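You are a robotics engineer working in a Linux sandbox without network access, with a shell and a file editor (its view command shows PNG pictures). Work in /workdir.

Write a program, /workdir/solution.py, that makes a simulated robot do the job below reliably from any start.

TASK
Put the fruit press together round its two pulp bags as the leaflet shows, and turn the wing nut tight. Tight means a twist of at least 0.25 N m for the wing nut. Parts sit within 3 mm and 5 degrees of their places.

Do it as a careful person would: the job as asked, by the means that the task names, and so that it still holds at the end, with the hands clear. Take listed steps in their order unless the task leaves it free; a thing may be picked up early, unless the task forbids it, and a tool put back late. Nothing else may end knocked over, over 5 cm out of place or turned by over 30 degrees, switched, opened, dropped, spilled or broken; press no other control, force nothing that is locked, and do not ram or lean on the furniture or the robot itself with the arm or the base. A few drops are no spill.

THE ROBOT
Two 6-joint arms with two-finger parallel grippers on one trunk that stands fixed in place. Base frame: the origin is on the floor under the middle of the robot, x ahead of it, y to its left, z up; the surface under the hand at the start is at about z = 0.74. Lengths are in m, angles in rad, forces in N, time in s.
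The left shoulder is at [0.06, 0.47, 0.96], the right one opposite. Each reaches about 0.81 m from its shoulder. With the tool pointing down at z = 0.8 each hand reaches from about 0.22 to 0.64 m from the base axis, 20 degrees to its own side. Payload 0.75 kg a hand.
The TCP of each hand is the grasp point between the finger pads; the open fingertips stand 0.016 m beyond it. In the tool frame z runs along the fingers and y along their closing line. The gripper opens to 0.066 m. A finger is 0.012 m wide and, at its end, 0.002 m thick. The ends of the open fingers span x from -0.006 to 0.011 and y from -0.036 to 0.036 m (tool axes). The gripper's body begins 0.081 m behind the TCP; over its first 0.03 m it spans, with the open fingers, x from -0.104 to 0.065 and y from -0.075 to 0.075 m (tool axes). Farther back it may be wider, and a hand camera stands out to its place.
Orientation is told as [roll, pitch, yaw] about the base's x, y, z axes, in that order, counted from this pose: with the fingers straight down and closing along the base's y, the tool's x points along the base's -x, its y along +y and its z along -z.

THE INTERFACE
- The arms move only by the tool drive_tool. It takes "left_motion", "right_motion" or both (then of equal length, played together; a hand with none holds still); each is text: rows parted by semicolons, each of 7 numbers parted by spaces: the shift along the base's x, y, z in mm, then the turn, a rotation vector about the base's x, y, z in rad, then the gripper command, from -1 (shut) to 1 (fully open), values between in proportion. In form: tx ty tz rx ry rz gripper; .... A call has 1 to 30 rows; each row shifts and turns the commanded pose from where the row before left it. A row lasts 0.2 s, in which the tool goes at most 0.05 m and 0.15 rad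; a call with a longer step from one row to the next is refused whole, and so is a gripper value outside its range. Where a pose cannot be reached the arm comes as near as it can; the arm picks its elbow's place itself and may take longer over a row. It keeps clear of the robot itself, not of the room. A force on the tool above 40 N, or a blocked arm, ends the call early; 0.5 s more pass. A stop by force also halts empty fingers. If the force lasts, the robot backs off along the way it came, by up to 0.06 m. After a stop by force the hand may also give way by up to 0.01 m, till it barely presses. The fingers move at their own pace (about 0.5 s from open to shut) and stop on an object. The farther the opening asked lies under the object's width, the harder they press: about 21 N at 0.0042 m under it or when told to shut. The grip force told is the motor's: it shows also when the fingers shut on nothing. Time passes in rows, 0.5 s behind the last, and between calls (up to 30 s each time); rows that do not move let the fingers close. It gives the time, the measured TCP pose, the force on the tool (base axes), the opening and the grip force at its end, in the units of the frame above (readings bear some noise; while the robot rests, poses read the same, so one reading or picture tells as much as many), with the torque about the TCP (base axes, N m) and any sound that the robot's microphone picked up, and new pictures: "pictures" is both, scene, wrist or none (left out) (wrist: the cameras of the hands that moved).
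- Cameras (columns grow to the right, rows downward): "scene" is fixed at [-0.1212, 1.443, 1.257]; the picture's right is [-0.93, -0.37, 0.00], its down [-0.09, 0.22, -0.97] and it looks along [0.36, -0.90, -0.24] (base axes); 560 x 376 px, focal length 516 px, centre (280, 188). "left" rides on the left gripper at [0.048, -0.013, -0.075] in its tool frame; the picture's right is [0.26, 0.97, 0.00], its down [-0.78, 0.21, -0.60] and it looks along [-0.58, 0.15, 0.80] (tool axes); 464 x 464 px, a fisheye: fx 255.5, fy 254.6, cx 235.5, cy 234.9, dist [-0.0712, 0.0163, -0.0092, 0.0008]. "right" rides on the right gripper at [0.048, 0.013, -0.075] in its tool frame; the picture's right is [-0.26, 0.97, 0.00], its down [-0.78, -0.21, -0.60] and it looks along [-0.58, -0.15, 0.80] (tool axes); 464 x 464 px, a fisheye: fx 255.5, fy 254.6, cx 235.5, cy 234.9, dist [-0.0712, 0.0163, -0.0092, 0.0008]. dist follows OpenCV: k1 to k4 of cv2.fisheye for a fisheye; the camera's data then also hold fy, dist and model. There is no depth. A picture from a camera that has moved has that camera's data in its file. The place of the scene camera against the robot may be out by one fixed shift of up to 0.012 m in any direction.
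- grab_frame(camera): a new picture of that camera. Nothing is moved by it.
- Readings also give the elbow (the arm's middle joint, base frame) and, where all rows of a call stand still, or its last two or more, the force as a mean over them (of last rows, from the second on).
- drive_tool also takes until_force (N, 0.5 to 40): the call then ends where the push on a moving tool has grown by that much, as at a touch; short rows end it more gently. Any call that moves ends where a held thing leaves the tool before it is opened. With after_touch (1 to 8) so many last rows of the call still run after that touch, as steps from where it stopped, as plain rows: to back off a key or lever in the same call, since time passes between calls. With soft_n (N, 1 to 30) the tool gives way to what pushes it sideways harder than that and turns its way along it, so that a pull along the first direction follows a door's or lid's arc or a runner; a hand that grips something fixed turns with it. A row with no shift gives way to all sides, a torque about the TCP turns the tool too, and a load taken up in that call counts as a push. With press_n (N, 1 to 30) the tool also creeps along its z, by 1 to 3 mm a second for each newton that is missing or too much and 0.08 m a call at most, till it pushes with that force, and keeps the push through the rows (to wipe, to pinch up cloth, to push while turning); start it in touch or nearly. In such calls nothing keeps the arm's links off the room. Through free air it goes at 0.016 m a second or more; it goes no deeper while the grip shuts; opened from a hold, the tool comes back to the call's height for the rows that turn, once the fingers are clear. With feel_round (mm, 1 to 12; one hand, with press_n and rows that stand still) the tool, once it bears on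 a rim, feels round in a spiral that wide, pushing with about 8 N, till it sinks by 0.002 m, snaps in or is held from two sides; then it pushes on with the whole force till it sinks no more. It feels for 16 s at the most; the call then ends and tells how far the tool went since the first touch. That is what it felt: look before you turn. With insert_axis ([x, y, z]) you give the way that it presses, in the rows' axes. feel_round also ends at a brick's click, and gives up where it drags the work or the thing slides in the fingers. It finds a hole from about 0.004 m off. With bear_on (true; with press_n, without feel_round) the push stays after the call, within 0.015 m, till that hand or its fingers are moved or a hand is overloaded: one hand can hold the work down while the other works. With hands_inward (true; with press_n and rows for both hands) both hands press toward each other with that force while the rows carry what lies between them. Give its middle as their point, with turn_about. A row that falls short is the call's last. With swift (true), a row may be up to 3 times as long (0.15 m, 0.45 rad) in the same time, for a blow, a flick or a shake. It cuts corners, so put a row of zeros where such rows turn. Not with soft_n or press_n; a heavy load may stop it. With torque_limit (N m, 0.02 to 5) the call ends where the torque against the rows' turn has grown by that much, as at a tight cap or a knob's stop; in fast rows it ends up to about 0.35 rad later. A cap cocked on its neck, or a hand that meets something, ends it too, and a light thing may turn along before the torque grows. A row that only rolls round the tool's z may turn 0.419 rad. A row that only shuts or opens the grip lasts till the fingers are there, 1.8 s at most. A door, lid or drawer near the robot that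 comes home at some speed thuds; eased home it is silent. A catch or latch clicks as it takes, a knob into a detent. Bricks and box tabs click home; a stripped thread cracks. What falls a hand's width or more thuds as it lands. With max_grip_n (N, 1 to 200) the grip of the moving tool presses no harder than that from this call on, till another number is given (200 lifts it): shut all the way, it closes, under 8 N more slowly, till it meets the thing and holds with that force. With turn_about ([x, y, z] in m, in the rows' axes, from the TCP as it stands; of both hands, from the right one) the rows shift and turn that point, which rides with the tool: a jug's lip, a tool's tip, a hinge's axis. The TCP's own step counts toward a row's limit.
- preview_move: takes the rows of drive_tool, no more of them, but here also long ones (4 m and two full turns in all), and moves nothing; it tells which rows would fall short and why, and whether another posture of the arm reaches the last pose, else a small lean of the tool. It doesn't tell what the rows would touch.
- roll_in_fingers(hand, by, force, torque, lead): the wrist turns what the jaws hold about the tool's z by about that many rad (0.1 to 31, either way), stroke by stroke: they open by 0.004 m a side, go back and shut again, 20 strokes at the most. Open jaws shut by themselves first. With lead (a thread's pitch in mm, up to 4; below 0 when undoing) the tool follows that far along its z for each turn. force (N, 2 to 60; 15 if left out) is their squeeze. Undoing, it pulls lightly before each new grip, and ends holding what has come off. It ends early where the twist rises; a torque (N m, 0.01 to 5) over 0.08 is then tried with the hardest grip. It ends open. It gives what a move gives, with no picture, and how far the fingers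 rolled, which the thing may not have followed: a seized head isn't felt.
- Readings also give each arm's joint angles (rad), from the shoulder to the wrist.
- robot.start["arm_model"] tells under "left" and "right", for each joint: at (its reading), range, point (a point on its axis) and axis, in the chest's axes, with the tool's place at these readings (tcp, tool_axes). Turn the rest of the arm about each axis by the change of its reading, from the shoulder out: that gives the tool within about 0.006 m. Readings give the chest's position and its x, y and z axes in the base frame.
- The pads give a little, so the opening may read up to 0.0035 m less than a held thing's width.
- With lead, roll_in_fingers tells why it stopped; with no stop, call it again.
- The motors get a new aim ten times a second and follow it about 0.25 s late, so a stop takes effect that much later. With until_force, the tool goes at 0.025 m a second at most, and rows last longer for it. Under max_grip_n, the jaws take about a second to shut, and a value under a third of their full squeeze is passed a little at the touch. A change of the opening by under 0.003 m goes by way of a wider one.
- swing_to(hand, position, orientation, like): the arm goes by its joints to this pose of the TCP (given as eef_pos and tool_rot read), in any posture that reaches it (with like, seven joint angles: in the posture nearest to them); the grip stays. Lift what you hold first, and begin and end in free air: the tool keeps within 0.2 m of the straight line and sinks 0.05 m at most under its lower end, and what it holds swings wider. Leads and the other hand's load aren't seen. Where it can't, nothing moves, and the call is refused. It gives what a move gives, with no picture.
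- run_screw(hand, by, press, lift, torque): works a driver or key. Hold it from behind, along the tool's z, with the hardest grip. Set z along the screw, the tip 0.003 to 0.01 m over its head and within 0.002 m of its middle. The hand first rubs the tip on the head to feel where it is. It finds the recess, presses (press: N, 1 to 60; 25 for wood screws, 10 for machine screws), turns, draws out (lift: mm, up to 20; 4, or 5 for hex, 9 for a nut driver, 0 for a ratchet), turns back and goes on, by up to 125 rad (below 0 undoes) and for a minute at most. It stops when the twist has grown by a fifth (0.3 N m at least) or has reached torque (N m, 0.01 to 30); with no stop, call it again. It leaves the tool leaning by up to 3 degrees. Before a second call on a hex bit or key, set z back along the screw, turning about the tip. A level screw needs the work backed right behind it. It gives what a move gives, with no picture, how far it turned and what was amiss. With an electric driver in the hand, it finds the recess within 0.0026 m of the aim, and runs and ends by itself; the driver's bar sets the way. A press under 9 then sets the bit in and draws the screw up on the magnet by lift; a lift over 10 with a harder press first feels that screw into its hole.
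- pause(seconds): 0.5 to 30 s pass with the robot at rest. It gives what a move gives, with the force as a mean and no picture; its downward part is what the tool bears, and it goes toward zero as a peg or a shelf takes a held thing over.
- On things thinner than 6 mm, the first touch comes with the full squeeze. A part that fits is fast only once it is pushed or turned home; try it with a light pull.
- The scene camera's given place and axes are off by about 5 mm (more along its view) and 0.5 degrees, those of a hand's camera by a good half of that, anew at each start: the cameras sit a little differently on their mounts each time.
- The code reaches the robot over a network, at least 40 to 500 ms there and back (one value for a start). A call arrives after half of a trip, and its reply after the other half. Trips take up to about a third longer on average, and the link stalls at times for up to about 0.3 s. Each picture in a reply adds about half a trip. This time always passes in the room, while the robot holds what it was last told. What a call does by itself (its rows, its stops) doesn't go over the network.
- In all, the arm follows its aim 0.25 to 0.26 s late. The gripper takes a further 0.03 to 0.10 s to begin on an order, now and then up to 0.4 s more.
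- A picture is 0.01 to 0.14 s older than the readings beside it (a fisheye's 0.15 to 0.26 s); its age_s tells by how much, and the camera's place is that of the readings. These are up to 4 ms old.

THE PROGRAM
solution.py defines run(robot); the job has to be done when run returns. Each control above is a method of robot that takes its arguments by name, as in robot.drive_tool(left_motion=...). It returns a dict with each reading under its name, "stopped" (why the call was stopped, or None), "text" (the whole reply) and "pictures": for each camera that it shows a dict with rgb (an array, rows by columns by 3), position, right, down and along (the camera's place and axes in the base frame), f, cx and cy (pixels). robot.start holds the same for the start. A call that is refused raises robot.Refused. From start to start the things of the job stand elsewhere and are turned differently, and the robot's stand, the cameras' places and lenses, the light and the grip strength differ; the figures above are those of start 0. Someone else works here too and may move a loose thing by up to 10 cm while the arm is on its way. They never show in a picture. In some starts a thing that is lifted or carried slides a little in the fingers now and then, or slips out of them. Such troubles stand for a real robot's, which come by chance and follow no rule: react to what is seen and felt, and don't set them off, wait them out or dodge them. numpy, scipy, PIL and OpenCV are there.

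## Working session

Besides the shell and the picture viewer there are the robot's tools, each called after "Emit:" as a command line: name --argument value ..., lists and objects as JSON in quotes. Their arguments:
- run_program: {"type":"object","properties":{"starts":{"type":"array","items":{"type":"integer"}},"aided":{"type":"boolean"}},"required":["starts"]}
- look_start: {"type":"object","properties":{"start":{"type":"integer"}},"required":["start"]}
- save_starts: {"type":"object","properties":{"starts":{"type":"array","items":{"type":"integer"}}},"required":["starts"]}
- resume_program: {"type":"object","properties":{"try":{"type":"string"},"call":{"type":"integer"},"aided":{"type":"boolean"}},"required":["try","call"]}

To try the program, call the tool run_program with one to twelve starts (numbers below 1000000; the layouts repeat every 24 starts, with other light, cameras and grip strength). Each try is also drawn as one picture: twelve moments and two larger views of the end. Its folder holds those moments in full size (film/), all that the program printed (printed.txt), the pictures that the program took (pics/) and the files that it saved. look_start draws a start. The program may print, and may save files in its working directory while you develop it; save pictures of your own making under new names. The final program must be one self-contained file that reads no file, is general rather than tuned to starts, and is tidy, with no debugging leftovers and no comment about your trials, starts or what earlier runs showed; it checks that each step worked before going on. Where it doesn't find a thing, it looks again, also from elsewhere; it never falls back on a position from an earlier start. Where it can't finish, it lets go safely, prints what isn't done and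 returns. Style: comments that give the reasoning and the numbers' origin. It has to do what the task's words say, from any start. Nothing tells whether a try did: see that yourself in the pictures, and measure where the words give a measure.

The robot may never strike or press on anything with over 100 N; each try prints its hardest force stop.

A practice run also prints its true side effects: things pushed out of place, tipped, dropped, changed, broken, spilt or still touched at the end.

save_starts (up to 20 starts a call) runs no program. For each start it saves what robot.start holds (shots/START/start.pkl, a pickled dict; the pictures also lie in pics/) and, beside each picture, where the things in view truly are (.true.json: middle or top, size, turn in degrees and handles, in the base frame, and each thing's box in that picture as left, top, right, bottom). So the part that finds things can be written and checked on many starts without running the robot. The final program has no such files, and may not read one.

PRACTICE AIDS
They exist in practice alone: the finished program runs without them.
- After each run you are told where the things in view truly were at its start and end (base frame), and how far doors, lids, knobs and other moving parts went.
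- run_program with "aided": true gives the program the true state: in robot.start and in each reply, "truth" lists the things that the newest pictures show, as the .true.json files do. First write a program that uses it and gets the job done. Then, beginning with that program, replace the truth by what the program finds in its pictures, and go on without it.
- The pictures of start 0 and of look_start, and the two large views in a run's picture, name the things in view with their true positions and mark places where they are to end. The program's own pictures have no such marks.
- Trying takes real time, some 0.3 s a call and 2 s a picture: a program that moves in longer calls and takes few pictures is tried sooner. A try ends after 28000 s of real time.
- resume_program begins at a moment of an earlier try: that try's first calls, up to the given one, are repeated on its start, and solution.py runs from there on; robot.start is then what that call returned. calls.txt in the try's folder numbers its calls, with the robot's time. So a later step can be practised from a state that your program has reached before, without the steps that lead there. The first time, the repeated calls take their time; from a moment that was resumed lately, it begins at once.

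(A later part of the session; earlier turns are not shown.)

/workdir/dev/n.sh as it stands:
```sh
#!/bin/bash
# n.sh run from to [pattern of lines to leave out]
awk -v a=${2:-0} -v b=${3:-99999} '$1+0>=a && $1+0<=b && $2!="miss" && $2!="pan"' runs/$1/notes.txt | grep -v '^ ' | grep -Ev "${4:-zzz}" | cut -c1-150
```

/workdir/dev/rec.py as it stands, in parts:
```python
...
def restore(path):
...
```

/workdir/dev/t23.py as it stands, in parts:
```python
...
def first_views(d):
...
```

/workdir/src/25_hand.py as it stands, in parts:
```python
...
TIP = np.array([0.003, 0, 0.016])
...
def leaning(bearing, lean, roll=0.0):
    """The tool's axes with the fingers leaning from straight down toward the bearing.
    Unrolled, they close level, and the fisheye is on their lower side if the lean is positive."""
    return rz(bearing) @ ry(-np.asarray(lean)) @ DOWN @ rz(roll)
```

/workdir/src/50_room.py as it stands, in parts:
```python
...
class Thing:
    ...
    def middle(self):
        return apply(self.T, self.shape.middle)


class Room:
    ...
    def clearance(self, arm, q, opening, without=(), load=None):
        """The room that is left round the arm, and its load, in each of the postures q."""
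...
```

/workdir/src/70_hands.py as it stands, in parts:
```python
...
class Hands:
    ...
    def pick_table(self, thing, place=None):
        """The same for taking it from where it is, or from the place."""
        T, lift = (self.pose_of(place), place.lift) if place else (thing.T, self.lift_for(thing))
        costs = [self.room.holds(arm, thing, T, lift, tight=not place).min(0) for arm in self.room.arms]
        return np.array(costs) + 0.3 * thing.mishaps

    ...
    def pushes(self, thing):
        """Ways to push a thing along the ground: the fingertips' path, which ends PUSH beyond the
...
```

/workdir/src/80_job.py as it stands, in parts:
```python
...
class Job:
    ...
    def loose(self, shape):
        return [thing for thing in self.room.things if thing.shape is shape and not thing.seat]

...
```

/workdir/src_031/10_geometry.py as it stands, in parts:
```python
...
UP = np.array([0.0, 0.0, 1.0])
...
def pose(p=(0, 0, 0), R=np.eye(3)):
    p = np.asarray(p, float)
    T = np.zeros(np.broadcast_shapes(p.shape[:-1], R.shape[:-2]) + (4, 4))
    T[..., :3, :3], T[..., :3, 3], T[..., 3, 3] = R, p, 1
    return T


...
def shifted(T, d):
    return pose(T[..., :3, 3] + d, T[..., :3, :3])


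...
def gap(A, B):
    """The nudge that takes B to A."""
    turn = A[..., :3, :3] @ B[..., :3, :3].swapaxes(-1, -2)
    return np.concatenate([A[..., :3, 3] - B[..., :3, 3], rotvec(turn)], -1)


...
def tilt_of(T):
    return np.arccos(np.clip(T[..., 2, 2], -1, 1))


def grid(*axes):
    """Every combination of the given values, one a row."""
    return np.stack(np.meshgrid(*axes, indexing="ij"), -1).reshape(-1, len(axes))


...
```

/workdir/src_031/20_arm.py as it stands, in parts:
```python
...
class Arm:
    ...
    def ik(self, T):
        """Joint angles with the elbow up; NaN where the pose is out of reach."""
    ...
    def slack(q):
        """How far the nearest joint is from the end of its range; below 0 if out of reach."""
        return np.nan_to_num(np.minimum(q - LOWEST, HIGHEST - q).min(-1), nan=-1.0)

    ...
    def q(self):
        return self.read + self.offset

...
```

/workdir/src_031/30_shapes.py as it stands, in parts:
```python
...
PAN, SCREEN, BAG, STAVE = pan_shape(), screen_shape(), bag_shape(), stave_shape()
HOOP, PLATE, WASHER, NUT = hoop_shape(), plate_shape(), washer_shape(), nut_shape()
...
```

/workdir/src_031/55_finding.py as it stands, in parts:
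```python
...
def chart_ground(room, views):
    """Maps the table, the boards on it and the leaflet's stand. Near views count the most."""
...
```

Emit:
resume_program --try "031_start1030" --call 225

```text
start 1030: the program ran to its end; ended at 1540 s after 689 calls; force stops 0; side effects: none; picture: runs/032_start1030/film.png
truly, at the start (base frame, m): press pan middle [0.567, -0.003, 0.84], turned -91.0 degrees; drain screen middle [0.415, -0.217, 0.761], turned 88.0 degrees; pulp bag middle [0.484, 0.442, 0.79], turned 91.0 degrees; pulp bag middle [0.736, 0.353, 0.78], turned -72.0 degrees; stave middle [0.639, 0.421, 0.805], turned -92.0 degrees; stave middle [0.636, 0.349, 0.805], turned -92.0 degrees; stave middle [0.634, 0.277, 0.805], turned -92.0 degrees; stave middle [0.631, 0.205, 0.805], turned -92.0 degrees; stave middle [0.574, 0.423, 0.805], turned -92.0 degrees; stave middle [0.572, 0.351, 0.805], turned -92.0 degrees; stave middle [0.569, 0.279, 0.805], turned -92.0 degrees; stave middle [0.566, 0.207, 0.805], turned -92.0 degrees; basket hoop middle [0.6, -0.352, 0.77], turned -161.0 degrees; pressing plate middle [0.393, -0.372, 0.775], turned 138.0 degrees; thrust washer middle [0.385, 0.088, 0.743], turned 92.0 degrees; wing nut middle [0.327, 0.205, 0.763], turned -141.0 degrees
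truly, at the end (base frame, m): press pan middle [0.366, 0.079, 0.84], turned -84.0 degrees; stave middle [0.333, 0.12, 0.84], turned -129.0 degrees; stave middle [0.42, 0.13, 0.84], turned -39.0 degrees; stave middle [0.429, 0.042, 0.84], turned -129.0 degrees; stave middle [0.443, 0.087, 0.84], turned -84.0 degrees; stave middle [0.375, 0.143, 0.84], turned 6.0 degrees; stave middle [0.342, 0.033, 0.84], turned -39.0 degrees; stave middle [0.319, 0.074, 0.84], turned -84.0 degrees; stave middle [0.388, 0.019, 0.84], turned 6.0 degrees; basket hoop middle [0.382, 0.082, 0.897], turned -84.0 degrees; pressing plate middle [0.381, 0.082, 0.893], turned 124.0 degrees; thrust washer middle [0.381, 0.082, 0.921], turned 87.0 degrees; wing nut middle [0.381, 0.081, 0.942], turned 173.0 degrees; muslin middle [0.45, -0.683, 0.759], its own corners [[0.355, -0.723, 0.741], [0.398, -0.65, 0.741], [0.503, -0.658, 0.741], [0.444, -0.754, 0.742]], 23% lying open
The press is together and its wing nut is tight.
```

```bash
cd /workdir; dev/n.sh 032_start1030 225 300 | head -60; cat dev/t23.py; ls runs/030_start1020/state* runs/028_start287/state* | tr '\n' ' '
```

```text
225 resumed /workdir/runs/031_start1030/state_225.pkl
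225 checkpoint pulp bag t 0 cpu 0.722 MB 169
225 next pulp bag [10.0] [inf] 0
225 relay pulp bag inf 11.9
228 pick pulp bag left 37 0.511 0.677 114 [-1.0 0.8 -0.2 -10.0 -24.1 -1.5]
231 down [0.7 -0.6 1.3 -7.9 -8.9 -1.6]
233 push 4.4 0.789 (-10.7 3.9 3.3)
233 down [-1.3 -1.0 -0.8 -7.5 1.1 -3.4]
234 shut 0.0373 0.041 [-2.1 0.7 -1.1 -4.8 8.9 -1.5]
236 held  0.769 0.778 82 0.6 [-1.5 0.2 -2.7 5.3 19.5 6.2]
236 put pulp bag left False 0 0
240 held  0.764 0.761 82 -0.3 [0.2 -0.4 -1.5 -2.8 20.5 -8.6]
244 push 5.8 5.7 (-13.6 -0.3 13.2)
244 caught -0.002 [1.2 -0.6 -3.7 -16.1 -11.5 0.0] (-13.6 -0.3 13.2)
250 pick pulp bag left 48 0.503 0.699 93 [-2.2 2.5 1.5 17.9 -1.0 -6.4]
253 down [-0.5 -0.1 -0.0 -0.1 -3.7 3.9]
254 down [-0.4 -0.2 -0.4 -0.3 -1.9 3.9]
255 shut 0.0465 0.047 [-0.6 0.1 -0.3 -0.3 -1.9 3.9]
257 held  0.699 0.703 86 1.1 [0.1 0.3 -1.9 16.8 -4.0 9.7]
257 put pulp bag left True 0.84 0.028
261 held  0.694 0.698 78 0.9 [0.5 -0.0 -0.6 -3.2 5.3 3.8]
263 down 0.028 [0.3 0.4 0.3 -1.4 0.1 -2.6] (1.2 -1.3 -3.5)
263 aside [0.5 -0.3 -27.7 -1.4 0.1 -2.6]
270 sits pulp bag 0.758 177 [-1.0 -1.7 -1.3 0.1 -1.7 -57.8]
270 sits pulp bag 0.836 119 [-3.8 0.7 -1.7 -12.7 -13.1 9.0]
276 sits pulp bag 0.751 273 [-3.6 0.9 -1.9 -0.9 -11.6 11.8]
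276 check 4
276 OFF pulp bag
276 checkpoint stave t 512.7 cpu 5.6 MB 169
276 next stave [0.006 0.006 0.006 0.453 0.977 0.433 0.468 0.006] [0.0 0.0 0.0 0.5 2.1 0.4 0.5 0.0] 4
279 pick stave left 9 0.535 0.797 81 [-2.9 1.0 0.3 10.9 23.7 15.8]
284 down [0.7 -0.4 1.3 -3.5 -0.6 0.0]
285 down [0.3 -0.6 -0.7 -4.2 2.7 -3.2]
286 shut 0.0078 0.009 [0.1 -0.6 -0.4 -4.2 2.7 -3.1]
288 held  0.836 0.859 82 1.8 [0.4 0.9 -1.2 -6.1 4.3 6.2]
288 put stave left True 0 0
290 held  0.765 0.743 84 -1.6 [-0.1 0.1 -0.0 1.1 -0.5 6.7]
293 push 4.4 4.2 (-1.9 3.1 10.9)
293 caught 0.0133 [-2.3 1.1 -17.5 4.6 1.5 -13.5] (-1.9 3.1 10.9)
296 held  0.809 0.829 85 1.3 [0.2 -0.4 -0.5 0.9 1.0 -4.3]
296 put stave left True 0 0
298 held  0.704 0.712 84 0.6 [0.1 0.1 0.1 0.0 1.8 0.6]
300 down 0.0133 [0.4 -0.5 -1.7 -2.5 -0.1 -6.9] (0.4 -1.1 2.9)
exec(open('/workdir/dev/lib.py').read())
def first_views(d):
    fs=sorted(glob.glob('/workdir/runs/%s/state_*.pkl'%d),key=lambda f:int(f.split('_')[-1][:-4])); job=restore(fs[1]); n=int(fs[1].split('_')[-1][:-4])
    f=open(f'/workdir/runs/{d}/log.pkl','rb'); arms={a.side:a for a in job.room.arms}; V=[]
    for k in range(min(n,70)+1):
        nm,kw,r=pickle.load(f)
        if nm=='grab_frame': V.append(View(arms[kw['camera']],r['pictures'][kw['camera']]))
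        elif 'left_eef_pos' in r:
            for a in arms.values(): a.take(r)
    return job,V
if __name__=='__main__':
  ims=[]
  for d in sys.argv[1:]:
    job,views=first_views(d); room=job.room; cells=room.cells(); points=np.c_[cells,np.full(len(cells),TABLE+.003)]
    votes=np.zeros((WHITE+1,len(cells))); tint=0
    for view in views:
        labels, weight = view.labels_at(points), norm(points - view.camera[:3, 3], axis=1) ** -4
        votes[labels,np.arange(len(cells))]+=weight; tint=tint+(weight*(labels!=UNSEEN))[:,None]*(tints(view.sample(view.image,view.project(points)))-view.arm.table_tint)
    seen=votes[1:].sum(0)+1e-9; tint=(tint/seen[:,None]).reshape(*MAP_SIZE,3)
    a=PAL[votes[1:].argmax(0)+1].reshape(*MAP_SIZE,3); b=np.repeat((255+tint[...,2:]*200).clip(0,255).astype(np.uint8),3,2); c=np.repeat((100+tint[...,:1]*700).clip(0,255).astype(np.uint8),3,2)
    print(d,[x.table_tint for x in room.arms])
    for y in(-.3,-.2,.35): print(y,[tint[int((x-.1)/CELL),int((y+.9)/CELL)].round(2) for x in(.4,.45,.5)])
    ims+=[cv2.resize(i[::-1,::-1][:,40:-40],None,fx=2,fy=2,interpolation=0) for i in(a,b,c)]
  sheet(ims)
runs/028_start287/state_0.pkl runs/028_start287/state_101.pkl runs/028_start287/state_116.pkl runs/028_start287/state_121.pkl runs/028_start287/state_154.pkl runs/028_start287/state_168.pkl runs/028_start287/state_177.pkl runs/028_start287/state_201.pkl runs/028_start287/state_233.pkl runs/028_start287/state_273.pkl runs/028_start287/state_299.pkl runs/028_start287/state_325.pkl runs/028_start287/state_360.pkl runs/028_start287/state_401.pkl runs/028_start287/state_431.pkl runs/028_start287/state_461.pkl runs/028_start287/state_489.pkl runs/028_start287/state_504.pkl runs/028_start287/state_513.pkl runs/028_start287/state_545.pkl runs/028_start287/state_575.pkl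 runs/028_start287/state_601.pkl runs/028_start287/state_616.pkl runs/028_start287/state_626.pkl runs/028_start287/state_629.pkl runs/028_start287/state_632.pkl runs/028_start287/state_635.pkl runs/028_start287/state_82.pkl runs/030_start1020/state_0.pkl runs/030_start1020/state_101.pkl runs/030_start1020/state_106.pkl runs/030_start1020/state_114.pkl runs/030_start1020/state_120.pkl runs/030_start1020/state_153.pkl runs/030_start1020/state_184.pkl runs/030_start1020/state_200.pkl runs/030_start1020/state_203.pkl runs/030_start1020/state_70.pkl runs/030_start1020/state_89.pkl 
```

```bash
cd /workdir; cat src/55_finding.py src/60_eyes.py
```

```text
# ---------------------------------------------------------------- finding things
WORK_AREA = np.array([[0.17, -0.72], [0.85, 0.72]])  # what the hands reach, in front of the robot's bench
ATTITUDES = np.array([np.eye(3)] * 5 + [rx(np.pi), rx(np.pi / 2), rx(-np.pi / 2), ry(np.pi / 2), ry(-np.pi / 2)])


def table_tint(views):
    """The commonest tint near that of pale wood, where the views show the table's plane."""
    points = np.c_[RANDOM.uniform(*WORK_AREA, (5000, 2)), np.full(5000, TABLE)]
    pixels = [view.project(points) for view in views]
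    colours = np.vstack([view.sample(view.image, at[view.shows(at)]) for view, at in zip(views, pixels)])
    seen, tint = tints(colours[colours.max(1) < 248]), np.array([0.15, 0.25, 5.4])
    for width in (0.1, 0.06, 0.04, 0.03, 0.03):
        tint = np.average(seen, 0, np.exp(-0.5 * (((seen - tint) / [width, width, 0.12]) ** 2).sum(1)) + 1e-9)
    return np.float32(tint)


def agreement(material, points, views):
    """How well the views agree that the points, along the last axis but one, are of the material:
    from 1 down to -1. Bare ground speaks against it; another part may merely stand in front."""
    worth, telling = np.full(WHITE + 1, -0.3), np.ones(WHITE + 1)
    worth[[UNSEEN, PINE, WALNUT, GLARE, material]], telling[UNSEEN] = (0, -1, -1, -0.5, 1), 0
    if material in (WHITE, BRASS):  # metal often glares
        worth[GLARE], telling[GLARE] = 0.1, 0.2
    votes = seen = 0
    for view in views:
        labels = view.labels_at(points)
        votes, seen = votes + worth[labels].mean(-1), seen + telling[labels].mean(-1)
    return votes / (seen + 0.03 * len(views) + 0.02)


def best_views(point, views, count=6):
    """The nearest views that show the point."""
    showing = [view for view in views if view.shows(view.project(point))]
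    return sorted(showing, key=lambda view: norm(view.camera[:3, 3] - point))[:count]


def sights_of(room, point, views, without=()):
    """The views, each with the things that may stand between it and something at the point."""
    sights = []
    for view in views:
        camera, screens = view.camera, Solids()
        line = np.linspace(camera[:3, 3], point, 12)
        for thing in room.things:
            if thing not in without and norm(line - thing.middle, axis=1).min() < thing.shape.reach + 0.08:
                screens += thing.shape.solids.at(thing.T)
        sights.append(Sight(view, camera, screens))
    return sights


def unexplained(room, views, without=()):
    """Copies of the views that are blind where known things show."""
    hulls = [(thing.shape.material, apply(thing.T, thing.shape.bulk.corners(0.003)))
             for thing in room.things if thing not in without]
    copies = [copy.copy(view) for view in views]
    for view in copies:
        covered, view.labels = np.zeros_like(view.labels), view.labels.copy()
        for material, corners in hulls:
            for hull in np.int32(view.project(corners)):
                cv2.fillConvexPoly(covered, cv2.convexHull(hull), 1)
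            view.labels[(covered > 0) & (view.labels == material)] = UNSEEN
            covered[:] = 0
    return copies


def oddness(room, shape, T):
    """A price for poses that things seldom take: sunk in the ground, afloat, or not upright."""
    skin = apply(T, shape.skin)
    afloat = (skin[..., 2] - room.lookup(room.height, skin)).min(-1)
    sunk = (room.lookup(room.lowest, skin) - skin[..., 2]).max(-1)
    upright = (T[..., None, 2, :3] * shape.alike[:, :3, 2]).sum(-1).max(-1)
    return 30 * np.maximum(0, sunk - 0.003) + np.clip(20 * (afloat - 0.002), 0, 0.2) + 0.1 * np.minimum(1, 1 - upright) ** 0.5


def evolve(T, worth, doubt, pivot):
    """Breeds poses from the guesses T, in ever smaller steps, toward the one of the greatest worth.
    doubt sets the first steps, which turn about the pivot."""
    for scale in (1, 0.75, 0.55, 0.4, 0.28, 0.2, 0.14, 0):
        T = T[np.argsort(-worth(T))[:25]]
        steps = (RANDOM.normal(0, scale, (300, 6)) * RANDOM.random((300, 6)) ** 2) @ np.linalg.cholesky(doubt).T
        T = np.vstack([T, nudged(T[np.arange(300) % len(T)] @ pose(pivot), steps) @ pose(-pivot)])
    return T[0]


def refined(room, shape, T, doubt, views, without=(), width=3, frame=None):
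    """The fit near T to the nearest views. Its quality is high only if both edges and colour agree.
    The doubt is told about the frame, or else about the part's middle."""
    middle = apply(T, shape.middle)
    views = best_views(middle, views)
    fit = Fit(shape, T, carried(doubt, pose(middle) if frame is None else frame, T[:3, 3]),
              sights_of(room, middle, views, without), np.geomspace(width, 0.8, 6))
    fit.colour = agreement(shape.material, apply(fit.T, shape.core), views)
    fit.quality = fit.score * fit.count / (fit.count + 30) * max(fit.colour, 0)
    return fit


def fitted(room, shape, T, views, without=()):
    """The same for a rough T. Most things stand level on the ground, so that is tried too, and
    preferred if it fits as well."""
    T = min(T @ shape.alike, key=tilt_of)
    fit = refined(room, shape, T, spread([0.004] * 3, [0.15] * 3), views, without)
    if tilt_of(T) < 0.5 and T[2, 3] < BOARD + 0.02:
        R, ground = rz(yaw_of(T)), np.median(room.lookup(room.height, apply(T, shape.skin)))
        T = pose(np.r_[(apply(T, shape.middle) - R @ shape.middle)[:2], min(ground, BOARD)], R)
        level = refined(room, shape, T, spread(0.004, 0.004, 0.002, 0.01, 0.01, 0.15), views, without)
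        level.quality *= 1.08
        return max(fit, level, key=lambda fit: fit.quality)
    return fit


def guesses_in(room, shape, views, area, without):
    """Poses in which the part may rest on the ground in the area, the likeliest first."""
    cell = min(0.008, 0.25 * shape.reach)
    low, high = np.r_[area[0], TABLE], np.r_[area[1], BOARD + shape.body[:, 2].max() + 0.025]
    axes = [np.arange(a, b, cell) for a, b in zip(low, high)]
    spots = grid(*axes)
    worth = np.full(len(spots), -0.3)
    free = room.lookup(room.table, spots) & (room.lookup(room.height, spots) <= BOARD)
    worth[free] = agreement(shape.material, spots[free, None], views)
    spots, volume = spots[worth > 0.1], worth.reshape([len(axis) for axis in axes])
    spots = spots[room.distance(spots, without, ground=False) > 0.008]
    if not len(spots):
        return np.zeros((0, 4, 4))
    count = min(100000, 300 * len(spots))
    R = rz(RANDOM.uniform(0, 2 * np.pi, count)) @ RANDOM.choice(ATTITUDES, count)
    at = RANDOM.choice(spots, count) - np.einsum("nij,nj->ni", R, RANDOM.choice(shape.body, count))
    at[:, 2] = room.lookup(room.height, at + R @ shape.middle) - (R[:, 2] @ shape.skin.T).min(1)
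    T = pose(at, R)
    inside, outside = (ndimage.map_coordinates(volume, np.moveaxis((apply(T, points[:16]) - low) / cell, -1, 0),
                                               order=0, cval=-0.2) for points in (shape.body, shape.halo))
    merit = inside.mean(1) - 0.7 * np.maximum(outside, 0).mean(1) + 0.1 * (R[:, 2, 2] > 0.9)
    return T[np.argsort(-merit)[:max(3000, count // 5)]]


def search(room, shape, views, area, count=1, without=()):
    """Up to count parts of this shape in the area (two corners), apart from the known things."""
    views = unexplained(room, views, without)
    guesses, fits = guesses_in(room, shape, views, area, without), []
    for _ in range(2 * count + 8):
        if not len(guesses) or sum(fit.quality > SURE for fit in fits) >= count:
            break
        middles = apply(guesses, shape.middle)
        away, seen = norm(middles - middles[0], axis=1), best_views(middles[0], views)
        T = evolve(guesses[away < 0.02][:200],
                   lambda T: agreement(shape.material, apply(T, shape.body), seen) - oddness(room, shape, T),
                   spread(0.015, 0.015, 0.01, 0.3, 0.3, 0.6), shape.middle)
        fit = max((fitted(room, shape, T @ turn, views, without) for turn in shape.nearly_alike),
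                  key=lambda fit: fit.quality)
        fit.quality *= 1 - oddness(room, shape, fit.T)
        rivals = [other for other in fits if shape.bulk.distance(apply(inv(other.T) @ fit.T, shape.body)).min() < 0.003]
        if fit.quality > max([LIKELY] + [other.quality for other in rivals]):
            fits = [other for other in fits if other not in rivals] + [fit]
        guesses = guesses[away > max(0.02, 0.5 * shape.reach * (fit.quality < 0.7 * LIKELY))]
        if fit in fits:
            depth = shape.bulk.distance(apply(inv(fit.T) @ guesses, shape.body[:6]).reshape(-1, 3))
            guesses = guesses[depth.reshape(-1, 6).min(1) > 0.005]
    return sorted(fits, key=lambda fit: -fit.quality)[:count]


LIKELY, SURE = 0.25, 0.5


def patches(mask, least):
    """The outlines of the mask's solid patches of more than least square metres."""
    solid = cv2.morphologyEx(mask.astype(np.uint8), cv2.MORPH_OPEN, np.ones((5, 5)))
    outlines = cv2.findContours(solid, cv2.RETR_EXTERNAL, cv2.CHAIN_APPROX_SIMPLE)[0]
    return [outline for outline in outlines if cv2.contourArea(outline) * CELL ** 2 > least]


def filled(outlines):
    """The mask of the outlines' convex hulls."""
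    mask = np.zeros(MAP_SIZE, np.uint8)
    for outline in outlines:
        cv2.fillConvexPoly(mask, cv2.convexHull(np.int32(np.round(outline))), 1)
    return mask > 0


def inside_edge(cells, light, weight, outward):
    """The cells on the table's side of one of its edges. That is the straight line, about square
    to the bearing outward, across which the light falls off the most."""
    best, inside = 0.0, None
    for angle in outward + np.radians(np.arange(-6, 6.1, 0.5)):
        bins = np.int32(cells @ heading(angle)[:2] / CELL + 300)
        total = np.bincount(bins, weight)
        profile = np.bincount(bins, weight * light) / (total + 1e-9)
        fall = (profile[:-3] - profile[3:]) * profile[:-3] * np.minimum(total[:-3], total[3:])
        if fall.max() > best:
            best, inside = fall.max(), bins <= fall.argmax() + 1
    return inside.reshape(MAP_SIZE)


def chart_ground(room, views):
    """Maps the table, the boards on it and the leaflet's stand. Near views count the most."""
    cells = room.cells()
    points = np.c_[cells, np.full(len(cells), TABLE + 0.003)]
    votes, light = np.zeros((WHITE + 1, len(cells))), 0
    for view in views:
        labels, weight = view.labels_at(points), norm(points - view.camera[:3, 3], axis=1) ** -4
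        lit = (view.sample(view.image[..., 0], view.project(points)) + 6) / np.exp(view.arm.table_tint[2])
        labels[(lit < 0.5) & np.isin(labels, (PINE, WHITE))] = UNKNOWN  # the floor has much the same tint
        votes[labels, np.arange(len(cells))] += weight
        light = light + weight * np.minimum(lit, 1) * (labels != UNSEEN)
    seen = votes[UNKNOWN:].sum(0) + 1e-9
    share, (x, y) = (votes / seen).reshape(-1, *MAP_SIZE), cells.T
    room.table = (inside_edge(cells, light / seen, (seen > 1) & (x < 0.4) & (np.abs(y) < 0.55), np.pi)
                  & inside_edge(cells, light / seen, (seen > 1) & (np.abs(x - 0.55) < 0.22) & (y > 0.45), np.pi / 2))
    dark = share[WALNUT] + share[OAK]
    boards = patches((dark > 0.7 * (dark + share[PINE])) & (dark > 0.3) & room.table, 0.02)
    room.board = filled([cv2.boxPoints(cv2.minAreaRect(outline)) for outline in boards])
    paper = filled(patches((share[WHITE] + share[GLARE] > 0.5) & (share[WHITE] > 0.2) & room.table, 0.03))
    room.height = np.where(ndimage.binary_dilation(room.board), BOARD, TABLE)
    room.lowest = np.where(ndimage.binary_erosion(room.board & (share[WALNUT] > 0.3), iterations=2), BOARD, TABLE)
    room.height[ndimage.binary_dilation(paper, iterations=4)] = LEAFLET_TOP


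# ---------------------------------------------------------------- looking
PARTS = {STAVE: 8, BAG: 2, PLATE: 1, SCREEN: 1, HOOP: 1, NUT: 1, WASHER: 1}  # the tall ones hide the others
CLEAR_RAY = np.array([0, -math.sin(0.3), math.cos(0.3)])  # in the fisheye's axes, just past the fingertips


class Eyes:
    """Takes pictures from well chosen places, and keeps what is known of the room true to them."""

    def __init__(self, robot, room):
        self.robot, self.room = robot, room
        self.calibration = self.pan = None

    def look(self, arm):
        if arm.load:
            thing, held = arm.load
            thing.T = arm.tool @ held
        return View(arm, self.robot.grab_frame(camera=arm.side)["pictures"][arm.side])

    def vantages(self, arm, point, distances):
        """Free postures in which the fisheye looks at the point, and the fisheye's places."""
        bearing = math.atan2(*(point - arm.shoulder)[1::-1])
        *angles, distance = grid(bearing + np.radians([-70, -35, 0, 35, 70]), np.radians([-15, 0, 15, 30, 45, 60]),
                                 np.radians([-90, -45, 0, 45, 90]), distances).T
        R = leaning(*angles) @ arm.mount[:3, :3]
        eyes = point - distance[:, None] * (R @ CLEAR_RAY)
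        q = arm.ik(pose(eyes, R) @ inv(arm.mount))
        usable = arm.slack(q) > 0.12
        if usable.any():
            usable[usable] = self.room.clearance(arm, q[usable], FULL_OPENING) > 0.025
        return q[usable], eyes[usable]

    def look_at(self, point, unlike=(), arms=None, nearest=0.2):
        """Looks at the point from near by and steeply, and from another side than the given views did."""
        choices = []
        for arm in arms or [arm for arm in self.room.arms if not arm.load]:
            q, eyes = self.vantages(arm, point, nearest + np.array([0, 0.05, 0.1, 0.17, 0.25]))
            if not len(q):
                continue
            rays = unit(eyes - point)
            hidden = self.room.distance(point + rays[:, None] * np.linspace(0.06, 0.2, 15)[:, None], ground=False) < 0
            cost = (4 * norm(eyes - point, axis=1) - rays[:, 2] + 0.6 * hidden.any(1)
                    + 0.3 * norm((q - arm.q) * SWEEP, axis=1))
            for view in unlike:
                off = view.camera[:3, 3] - point
                if norm(off) < nearest + 0.2 and view.shows(view.project(point)):
                    cost += 0.8 * np.exp(-(norm(rays - unit(off), axis=1) / 0.35) ** 2)
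            choices += [(cost[i], arm, q[i]) for i in np.argsort(cost)[:4]]
        for _, arm, q in sorted(choices, key=lambda choice: choice[0]):
            with contextlib.suppress(NoWay):
                self.room.go(arm, q)
                if arm.grip < FULL_OPENING:
                    arm.set_grip(FULL_OPENING)
                return [self.look(arm)]
        return []

    def survey(self, earlier=()):
        """Looks the table over, each hand its own half."""
        views = []
        for arm in self.room.arms:
            for x, y in ((0.3, 0.52), (0.5, 0.5), (0.68, 0.45), (0.66, 0.27), (0.48, 0.29), (0.3, 0.3),
                         (0.3, 0.08), (0.46, 0.06), (0.62, 0.06)):
                views += self.look_at(np.array([x, arm.sign * y, BOARD]), earlier, [arm], nearest=0.3)
        return views
< truncated lines 278-280 >
...    """Where the pan is as this view has it, which is what counts for the hand that took it."""
        expected, doubt = self.calibration.pan, self.calibration.expected_doubt(view)
        starts, unsure = [expected], doubt[0, 0] + doubt[1, 1] > 0.004 ** 2
        if unsure:
            ring, prior = heading(np.arange(24) * np.pi / 12), np.linalg.inv(doubt)

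            def worth(T):
                inside, outside = (agreement(RED, apply(T, radius * ring + 0.055 * UP), [view])
                                   for radius in (0.097, 0.12))
                off = gap(T, expected)
                return inside - outside - 0.01 * ((off @ prior) * off).sum(1)

            guesses = nudged(expected, RANDOM.multivariate_normal(np.zeros(6), doubt, 2000))
            T = evolve(guesses, worth, doubt / 4, np.zeros(3))
            turns = np.radians([-18, -9, 0, 9, 18]) if doubt[5, 5] > 0.15 ** 2 else np.radians([-4, 0, 4])
            starts = T @ pose(R=rz(turns + wrap(yaw_of(expected) - yaw_of(T))))
        # Seen from above, the plate hides much of the pan. But it has little play on the spindle.
        plates = [thing for thing in self.room.things if thing.seat and thing.shape is PLATE]
        shape = PAN.with_part(PLATE, plates[0].in_pan[2, 3]) if plates else PAN
        sights = sights_of(self.room, self.pan.middle, [view], [self.pan, *plates])
        fit = max((Fit(shape, expected, doubt, sights, start=start) for start in starts), key=lambda fit: fit.score)
        note("pan", fit.score, fit.count, gap(fit.T, expected) * 1e3)  #dev
        if fit.count < (90 if unsure else 20):
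            return None if unsure else expected
        if fit.score < 0.55:  # a few poor edges of a pan that is mostly hidden do not show that it has moved
            return expected if not unsure and fit.count < 150 and fit.score > 0.4 else None
        seen = inv(view.camera) @ fit.T
        self.calibration.add(view, fit)
        self.follow_pan()
        return view.camera @ seen

    def follow_pan(self):
        self.pan.T = self.calibration.pan
        for thing in self.room.things:
            if thing.seat:
                thing.T = self.pan.T @ thing.in_pan

    def pan_roughly(self, views):
        """Where a ring of red of the pan's size lies, with none round it."""
        points = np.c_[self.room.cells(), np.full(np.prod(MAP_SIZE), TABLE + 0.05)]
        red = np.maximum(agreement(RED, points[:, None], views), 0).reshape(MAP_SIZE)
        radius = CELL * np.hypot(*np.mgrid[-30:31, -30:31])
        ring, outside = np.abs(radius - 0.09) < 0.015, np.abs(radius - 0.135) < 0.015
        match = cv2.filter2D(red, -1, ring / ring.sum() - 0.5 * outside / outside.sum(), borderType=cv2.BORDER_CONSTANT)
        return points[match.argmax()] - 0.05 * UP if match.max() > 0.2 else None

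    def find_spout(self, views, trust=0.0):
        """The sockets repeat every eighth of a turn; only the spout tells which way the pan faces.
        trust speaks for the way that it was thought to face."""
        turned = self.calibration.pan @ pose(R=rz(np.arange(8) * np.pi / 4))
        self.calibration.pan = turned[np.argmax(agreement(RED, apply(turned, SPOUT), views) + trust * np.eye(8)[0])]
        self.calibration.pan_may_have_moved(0, 0)
        self.follow_pan()

    def calibrate(self, views):
        """Each hand looks at the pan from those postures that tell the most about its errors."""
        point = self.pan_roughly(views)
        if point is None:
            raise Trouble("the pan is not to be seen")
        self.calibration = calibration = Calibration(self.room.arms, pose(point))
        self.pan = Thing(PAN, calibration.pan)
        self.room.things = [self.pan]
        for arm in self.room.arms[::-1]:
            q, eyes = self.vantages(arm, point + 0.05 * UP, (0.27, 0.32, 0.37, 0.42))
            slopes = np.array([calibration.slopes(arm, posture - arm.offset, point) for posture in q])
            noise = calibration.NOISE * (norm(eyes - point, axis=1)[:, None, None] / 0.28) ** 3
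            tried, good = np.zeros(len(q)), 0
            for _ in range(10):
                gain = (np.linalg.slogdet(slopes @ calibration.doubt @ slopes.swapaxes(1, 2) + noise)[1]
                        - np.linalg.slogdet(noise)[1])
                best = np.argmax(gain - 3 * tried)
                tried += np.exp(-(norm(q - q[best], axis=1) / 0.5) ** 2)
                self.room.go(arm, q[best])
                views.append(self.look(arm))
                good += self.sight_pan(views[-1]) is not None
                if good == 6:
                    break
            else:
                raise Trouble("the %s hand's camera could not make out the pan" % arm.side)
        self.find_spout(views[-12:])

    def refind_pan(self):
        """After the pan has been moved."""
        views, point = [], self.pan.T[:3, 3]
        for _ in range(3):
            for _ in range(2):
                views += self.look_at(point + 0.05 * UP, views, nearest=0.3)
            seen = self.pan_roughly(views)
            if seen is not None:
                point = np.r_[seen[:2], self.pan.T[2, 3]]
                self.calibration.pan = pose(point, self.pan.T[:3, :3])
                self.calibration.pan_may_have_moved(0.02, 0.3)
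                if sum(self.sight_pan(view) is not None for view in views) >= 2:
                    self.pan.lost = False
                    return self.find_spout(views, trust=0.7)
        raise Trouble("the pan is not to be seen")

    def take_stock(self, views):
        """Finds the loose parts that are not known, and looks again from elsewhere at what is doubtful or missing."""
        room = self.room
        known, loose = [thing for thing in room.things if not thing.lost], []
        for attempt in range(4):
            room.things = known + [thing for thing in loose if thing.quality > SURE]
            missing = []
            for shape, count in PARTS.items():
                count -= sum(thing.shape is shape for thing in room.things)
                fits = search(room, shape, views, WORK_AREA, count) if count else []
                room.things += [Thing(shape, fit.T, fit.quality) for fit in fits]
                missing += [shape] * (count - len(fits))
            loose = room.things[len(known):]
            for thing in loose:  # now that it is known what hides what
                fit = fitted(room, thing.shape, thing.T, unexplained(room, views, [thing]), [thing])
                thing.T, thing.quality = fit.T, fit.quality
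            note("stock", [(t.shape.name[-5:], t.quality) for t in loose if t.quality < 0.6], [s.name for s in missing])  #dev
            spots = [thing.middle for thing in sorted(loose, key=lambda thing: thing.quality)
                     if thing.quality < (0.45 if attempt == 0 else 0.35)][:4]
            if not missing and (not spots or attempt > 1):
                room.unknown_top = 0
                return
            room.unknown_top = BOARD + 0.11  # a stave in the rack
            staves = [thing.middle for thing in loose if thing.shape is STAVE]
            if STAVE in missing and staves:
                spots += [np.mean(staves, 0) + (0.03, y, 0) for y in (-0.1, 0, 0.1)]
            if missing and (attempt > 0 or not spots):
                views += self.survey(views)
            for spot in spots:
                views += self.look_at(spot, views)
        room.things = known + [thing for thing in loose if thing.quality > SURE]
        raise Trouble("not to be found: " + ", ".join(shape.name for shape in missing))

    def start_over(self):
        """Looks the whole table over afresh."""
        views = self.survey()
        if self.calibration is None:
            for arm in self.room.arms:
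                arm.table_tint = table_tint([view for view in views if view.arm is arm])
            self.calibrate(views)
            chart_ground(self.room, views)
        self.take_stock(views)

    def over_pan(self, thing):
        return norm((thing.middle - self.pan.middle)[:2]) < PAN_RADIUS

    def search_press(self, thing, views):
        """The best fit for a part that lies somewhere in the press, perhaps askew."""
        room, shape, views = self.room, thing.shape, unexplained(self.room, views, [thing])
        doubt = spread(0.015, 0.015, 0.012, 0.3, 0.3, 0.3)

        def worth(T):
            body = apply(T, shape.body)
            overlap = np.maximum(0, -room.distance(body[:, :16], [thing], ground=False)).mean(1)
            return agreement(shape.material, body, views) - 200 * overlap

        starts = [thing.T]
        for share in (0.1, 0.3, 1, 1, 1, 2, 4):
            steps = RANDOM.multivariate_normal(np.zeros(6), share * doubt, 600)
            guesses = nudged(thing.T @ pose(shape.middle), steps) @ pose(-shape.middle)
            starts.append(evolve(guesses, worth, min(share, 0.5) * doubt, shape.middle))
        return max((refined(room, shape, T, spread([0.004] * 3, [0.1] * 3), views, [thing], 5) for T in starts),
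                   key=lambda fit: (fit.score - 0.4) * fit.count * (fit.colour > -0.15))

    def refind(self, thing):
        """Looks for a loose thing round where it was last, and then everywhere."""
        room, views, middle = self.room, [], thing.middle * [1, 1, 0] + BOARD * UP
        if self.over_pan(thing):
            fit = self.search_press(thing, self.press_views([], 4))
            note("in press", thing.shape.name, fit.score, fit.count, fit.colour, gap(fit.T, thing.T) * 1e3)  #dev
            if fit.score > 0.5 and fit.count > 60 and fit.colour > -0.15:
                thing.T, thing.quality, thing.lost = fit.T, 1.0, False
                return
        top, room.unknown_top = room.unknown_top, BOARD + 2 * thing.shape.middle[2]
        try:
            for reach in (0.16, 0.3):
                for _ in range(3):
                    views += self.look_at(middle, views, nearest=reach + 0.1)
                area = np.clip([middle[:2] - reach, middle[:2] + reach], *WORK_AREA)
                fits = search(room, thing.shape, views, area, without=[thing])
                if fits and fits[0].quality > 0.35:
                    thing.T, thing.quality, thing.lost = fits[0].T, fits[0].quality, False
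                    note("refound", thing.shape.name, thing.quality, thing.middle - middle, tilt_of(thing.T))  #dev
                    return
        finally:
            room.unknown_top = top
        self.start_over()

    def load_seen(self, view, sinks):
        """Where the load is. The fingers leave it free along their faces, where it may have turned, or
        slid by about one of the sinks; a part that is held far from its middle also prises them apart.
        Edges in the background can feign a slide, so one counts only if it fits clearly better."""
        thing, held = view.arm.load
        if thing.shape is STAVE:
            view.see_between_fingers()
        tool, shape, sights = view.arm.tool, thing.shape, sights_of(self.room, thing.middle, [view], [thing])
        pad, sag = tool @ pose(PAD), 0.006 + 0.5 * abs(apply(held, shape.middle)[1])

        def fit_from(T, R, step, doubt, width):
            T = shifted(pad @ pose(R=R) @ inv(pad) @ T, step)
            return Fit(shape, T, carried(doubt, pad, T[:3, 3]), sights, np.geomspace(width, 0.8, 6))

        def evidence(fit):  # parts turn between the pads more readily than they slide
            return fit.evidence - 250 * norm(apply(fit.T @ inv(held), PAD) - pad[:3, 3])

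        firm = spread(0.001, 0.001, 0.001, max(sag, 0.01), 0.015, 0.008)
        free = spread(0.0015, 0.0007, 0.0015, sag, 0.06, 0.006)
        still = max((fit_from(tool @ held, rx(droop), aside * tool[:3, 1], firm, 5) for droop, aside in
                     grid((0,) if sag < 0.02 else (-0.1, -0.05, 0, 0.05, 0.1), (-0.0015, 0, 0.0015))), key=evidence)
        start = still.T if still.score > 0.6 else tool @ held  # a true fit scores more than that
        slid = max((fit_from(start, ry(turn), -sink * UP, free, 6)
                    for sink, turn in grid(sinks, np.linspace(-0.45, 0.45, 7))), key=evidence)
        margin = 0.06 if shape is STAVE else 0.16  # only a stave shows both its ends
        has_slid = slid.score > max(0.64, still.score) and evidence(slid) > evidence(still) + margin * max(still.count, 50)
        best = slid.T if has_slid else start  #dev
        note("held", "SLID" * int(has_slid), still.score, slid.score, still.count, round(evidence(slid) - evidence(still), 1), gap(inv(tool) @ best, held) * 1e3)  #dev
        shot("held", view, [(shape, best)])  #dev
        return slid.T if has_slid else start

    def in_hand(self, view, sinks=(0, 0.004, 0.008, 0.012)):
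        """Measures anew how the load lies in the fingers."""
        thing = view.arm.load[0]
        thing.T = self.load_seen(view, sinks)
        view.arm.load = thing, inv(view.arm.tool) @ thing.T

    def press_views(self, views, count, arm=None):
        """Adds views of the press; an arm that is given takes them all, and the first from where it is.
        Returns those that show the pan, each set right by it."""
        for _ in range(count):
            point = apply(self.pan.T, 0.1 * UP)
            for view in [self.look(arm)] if arm and not views else self.look_at(point, views, arm and [arm]):
                pan = self.sight_pan(view)
                view.pan = None if pan is None else inv(view.camera) @ pan
                views.append(view)
        views = [view for view in views if view.pan is not None]
        if not views:
            raise Lost(self.pan)
        for view in views:
            view.trim = view.trim @ inv(view.camera) @ self.pan.T @ inv(view.pan)
        return views

    def inspect(self, arm, things):
        """Checks that the things sit in their seats. What seems amiss is looked at from two more sides;
        then it is lost, or it is told with the pose that it is seen in. A part in its seat scores 0.5 or more."""
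        taken = []
        for _ in range(2):
            views = self.press_views(taken, 2, arm)
            fits = {thing: refined(self.room, thing.shape, thing.T, spread(0.003, 0.003, 0.002, 0.03, 0.03, 0.04),
                                   views, [thing], 5) for thing in things}
            for thing, fit in fits.items():  #dev
                note("sits", thing.shape.name, fit.score, fit.count, gap(inv(thing.T) @ fit.T @ pose(thing.shape.middle), pose(thing.shape.middle)) * 1e3)  #dev
            things = [thing for thing, fit in fits.items()
                      if fit.count > 60 and (fit.score < 0.5 or not thing.seat.takes(thing.shape, thing.T, fit.T))]
            if not things:
                break
        log_press(self, views)  #dev
        for thing in things:
            if fits[thing].score < 0.42:
                raise Lost(thing, "is not in its place")
        return {thing: fits[thing].T for thing in things if not thing.seat.takes(thing.shape, thing.T, fits[thing].T)}
```

```bash
cd /workdir; cat > dev/t27.py <<'E'
exec(open('/workdir/dev/t23.py').read().split("if __name__")[0])
import collections
def why(job,thing):
    H=job.hands; room=job.room
    print(thing.shape.name,thing.middle,tilt_of(thing.T),thing.T[:3,:3].round(2).tolist(),'pan',job.eyes.pan.T[:3,3], 'picks',H.pick_table(thing).min())
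    print([(t.shape.name,t.middle.round(3).tolist()) for t in room.things if t is not thing and norm(t.middle-thing.middle)<.2])
    c=collections.Counter(); start=thing.T
    for path,after in H.pushes(thing):
        thing.T=after; worth=np.exp(-H.pick_table(thing)).sum(); thing.T=start
        r=[]
        for arm,(lean,roll) in itertools.product(room.arms,grid(np.radians([0,20,40]),np.radians([0,90]))):
            R=leaning(math.atan2(*(thing.middle-arm.shoulder)[1::-1]),lean,roll); tools=pose(path-R@TIP,R); q=arm.ik(tools); reached=arm.slack(q)>.03
            gaps=np.where(reached,room.clearance(arm,np.nan_to_num(q),0),1); touch=np.argmax(gaps<0); first,last=touch-3,min(touch+9,len(q)-1)
            if not reached.any(): r.append('R'); continue
            if first<0: r.append('f'); continue
            if not reached[first:last+1].all(): r.append('r'); continue
            if gaps[first]<.004: r.append('g'); continue
            above=arm.ik(shifted(tools[[first,last]],.06*UP))
            if not arm.slack(above).min()>.03: r.append('a'); continue
            if not room.clearance(arm,above[:1],0).min()>.005: r.append('c'); continue
            if not room.clearance(arm,np.vstack([q[first:last+1],above]),0,[thing]).min()>.001: r.append('p'); continue
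            r.append('Y')
        print(''.join(r),'%.3g'%worth,(gap(after,start)*1e3).round())
job=restore('/workdir/runs/030_start1020/state_200.pkl'); j,views=first_views('030_start1020'); chart_ground(job.room,views)
why(job,[b for b in job.loose(BAG) if tilt_of(b.T)>.5][0])
job=restore('/workdir/runs/028_start287/state_626.pkl'); why(job,job.loose(NUT)[0])
E
python dev/t27.py
```

```text
pulp bag [ 0.4302 -0.0512  0.7644] 1.5221594140412642 [[0.04, 0.99, -0.1], [-0.04, 0.1, 0.99], [1.0, -0.03, 0.05]] pan [0.3798 0.0851 0.7407] picks inf
[('pan', [0.38, 0.085, 0.861]), ('drain screen', [0.38, 0.085, 0.797])]
RRrrrrYYgYRR 0 [ 34.   3.   0.   0.  -0. 331.]
ffffrrgggYRR 0 [40.  0.  0.  0.  0.  0.]
RRRRfrffffRR 0 [ 32.  11.   0.   0.  -0. 331.]
RRffRRrrrrff 0 [ -8.  -5.   0.   0.  -0. 331.]
RRrrffrrgYRR 0 [-37. -15.   0.   0.   0.   0.]
RfffRRrrrrfR 0 [ -3. -12.   0.   0.  -0. 331.]
RRffRRrrgfRR 0 [-29. -29.   0.   0.   0.   0.]
RRRRffrrgYRR 0 [ -28.  -14.    0.   -0.   -0. -331.]
ffffRRrrffRR 0 [  4. -17.   0.   0.  -0. 331.]
RRffrrrrgYff 0 [ -21.  -19.    0.   -0.   -0. -331.]
ffffrrrrffRR 0 [ 12. -19.   0.   0.  -0. 331.]
ffffrrrrrfRR 0 [ -13.  -20.    0.   -0.   -0. -331.]
ffffrrffffRR 0 [ 21. -17.   0.   0.  -0. 331.]
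ffffrrrrffRR 0 [  -4.  -19.    0.   -0.   -0. -331.]
ffffrrffffRR 0 [ 28. -12.   0.   0.  -0. 331.]
ffffrrffffRR 0 [ 29. -29.   0.   0.   0.   0.]
ffffrrRRffRR 0 [   3.  -14.    0.   -0.   -0. -331.]
ffffrrYYgYRR 0 [ 32.  -5.   0.   0.  -0. 331.]
ffffrrffffRR 0 [ 37. -15.   0.   0.   0.   0.]
wing nut [0.434  0.0007 0.7543] 1.5966416936993764 [[-0.91, -0.15, 0.39], [-0.39, -0.04, -0.92], [0.16, -0.99, -0.03]] pan [0.4185 0.112  0.7398] picks inf
[('pan', [0.418, 0.112, 0.86]), ('stave', [0.355, 0.108, 0.84]), ('stave', [0.377, 0.064, 0.84]), ('stave', [0.423, 0.049, 0.84]), ('pulp bag', [0.39, 0.11, 0.828]), ('pulp bag', [0.447, 0.114, 0.828]), ('pressing plate', [0.418, 0.112, 0.892]), ('drain screen', [0.418, 0.112, 0.796]), ('basket hoop', [0.418, 0.112, 0.897]), ('stave', [0.482, 0.117, 0.84]), ('stave', [0.46, 0.16, 0.84]), ('stave', [0.414, 0.175, 0.84]), ('stave', [0.371, 0.154, 0.84]), ('stave', [0.466, 0.071, 0.84])]
frffRRfffYRR 0 [ 15.  -5.   0.   0.  -0. 481.]
ffffRRfffgRR 0 [40.  0.  0.  0.  0.  0.]
ffffRRffffRR 7.37e-05 [  30.    1.    0.   -0.   -0. -481.]
frfcRRfffpRR 0 [37. 15.  0.  0.  0.  0.]
rrffRRrrgpRR 0 [-40.   0.   0.   0.   0.   0.]
rfrrffrrggRR 0.00844 [ -13.    1.    0.   -0.   -0. -481.]
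rrffRRrrrrff 0 [-27. -13.   0.   0.  -0. 481.]
frffRRrrrrff 0.0361 [-37. -15.   0.   0.   0.   0.]
RRffRRrrrrff 0.0507 [ -12.   -7.    0.   -0.   -0. -481.]
ffffRRrrrrff 0 [-22. -20.   0.   0.  -0. 481.]
RRffRRrrrrff 0.0395 [-29. -29.   0.   0.   0.   0.]
RRffRRrrrrff 0.0507 [  -7.  -14.    0.   -0.   -0. -481.]
ffffRRrrrrff 0 [-15. -25.   0.   0.  -0. 481.]
ffffRRrrrrff 0.0374 [-15. -37.   0.   0.   0.   0.]
RRffRRpprrff 0.0507 [   0.  -19.    0.   -0.   -0. -481.]
ffffRRrrffRR 0 [ -7. -27.   0.   0.  -0. 481.]
ffffRRrrrrff 0.0332 [  0. -41.   0.   0.   0.   0.]
ffffrRrrrrff 0.0507 [   8.  -20.    0.   -0.   -0. -481.]
ffffRRrrffRR 0 [  1. -25.   0.   0.  -0. 481.]
ffffRRrpffRR 0.0276 [ 15. -37.   0.   0.   0.   0.]
ffffrRRRrrff 0.0504 [  17.  -19.    0.   -0.   -0. -481.]
ffffrRffffRR 0 [  8. -20.   0.   0.  -0. 481.]
ffffRRRRffRR 0.000145 [ 29. -29.   0.   0.   0.   0.]
ffffRRRRffRR 0.0471 [  24.  -14.    0.   -0.   -0. -481.]
ffffrRfffYRR 0 [ 13. -13.   0.   0.  -0. 481.]
ffffRRffffRR 0 [ 37. -15.   0.   0.   0.   0.]
ffffRRRRffRR 0.0437 [  28.   -7.    0.   -0.   -0. -481.]
```

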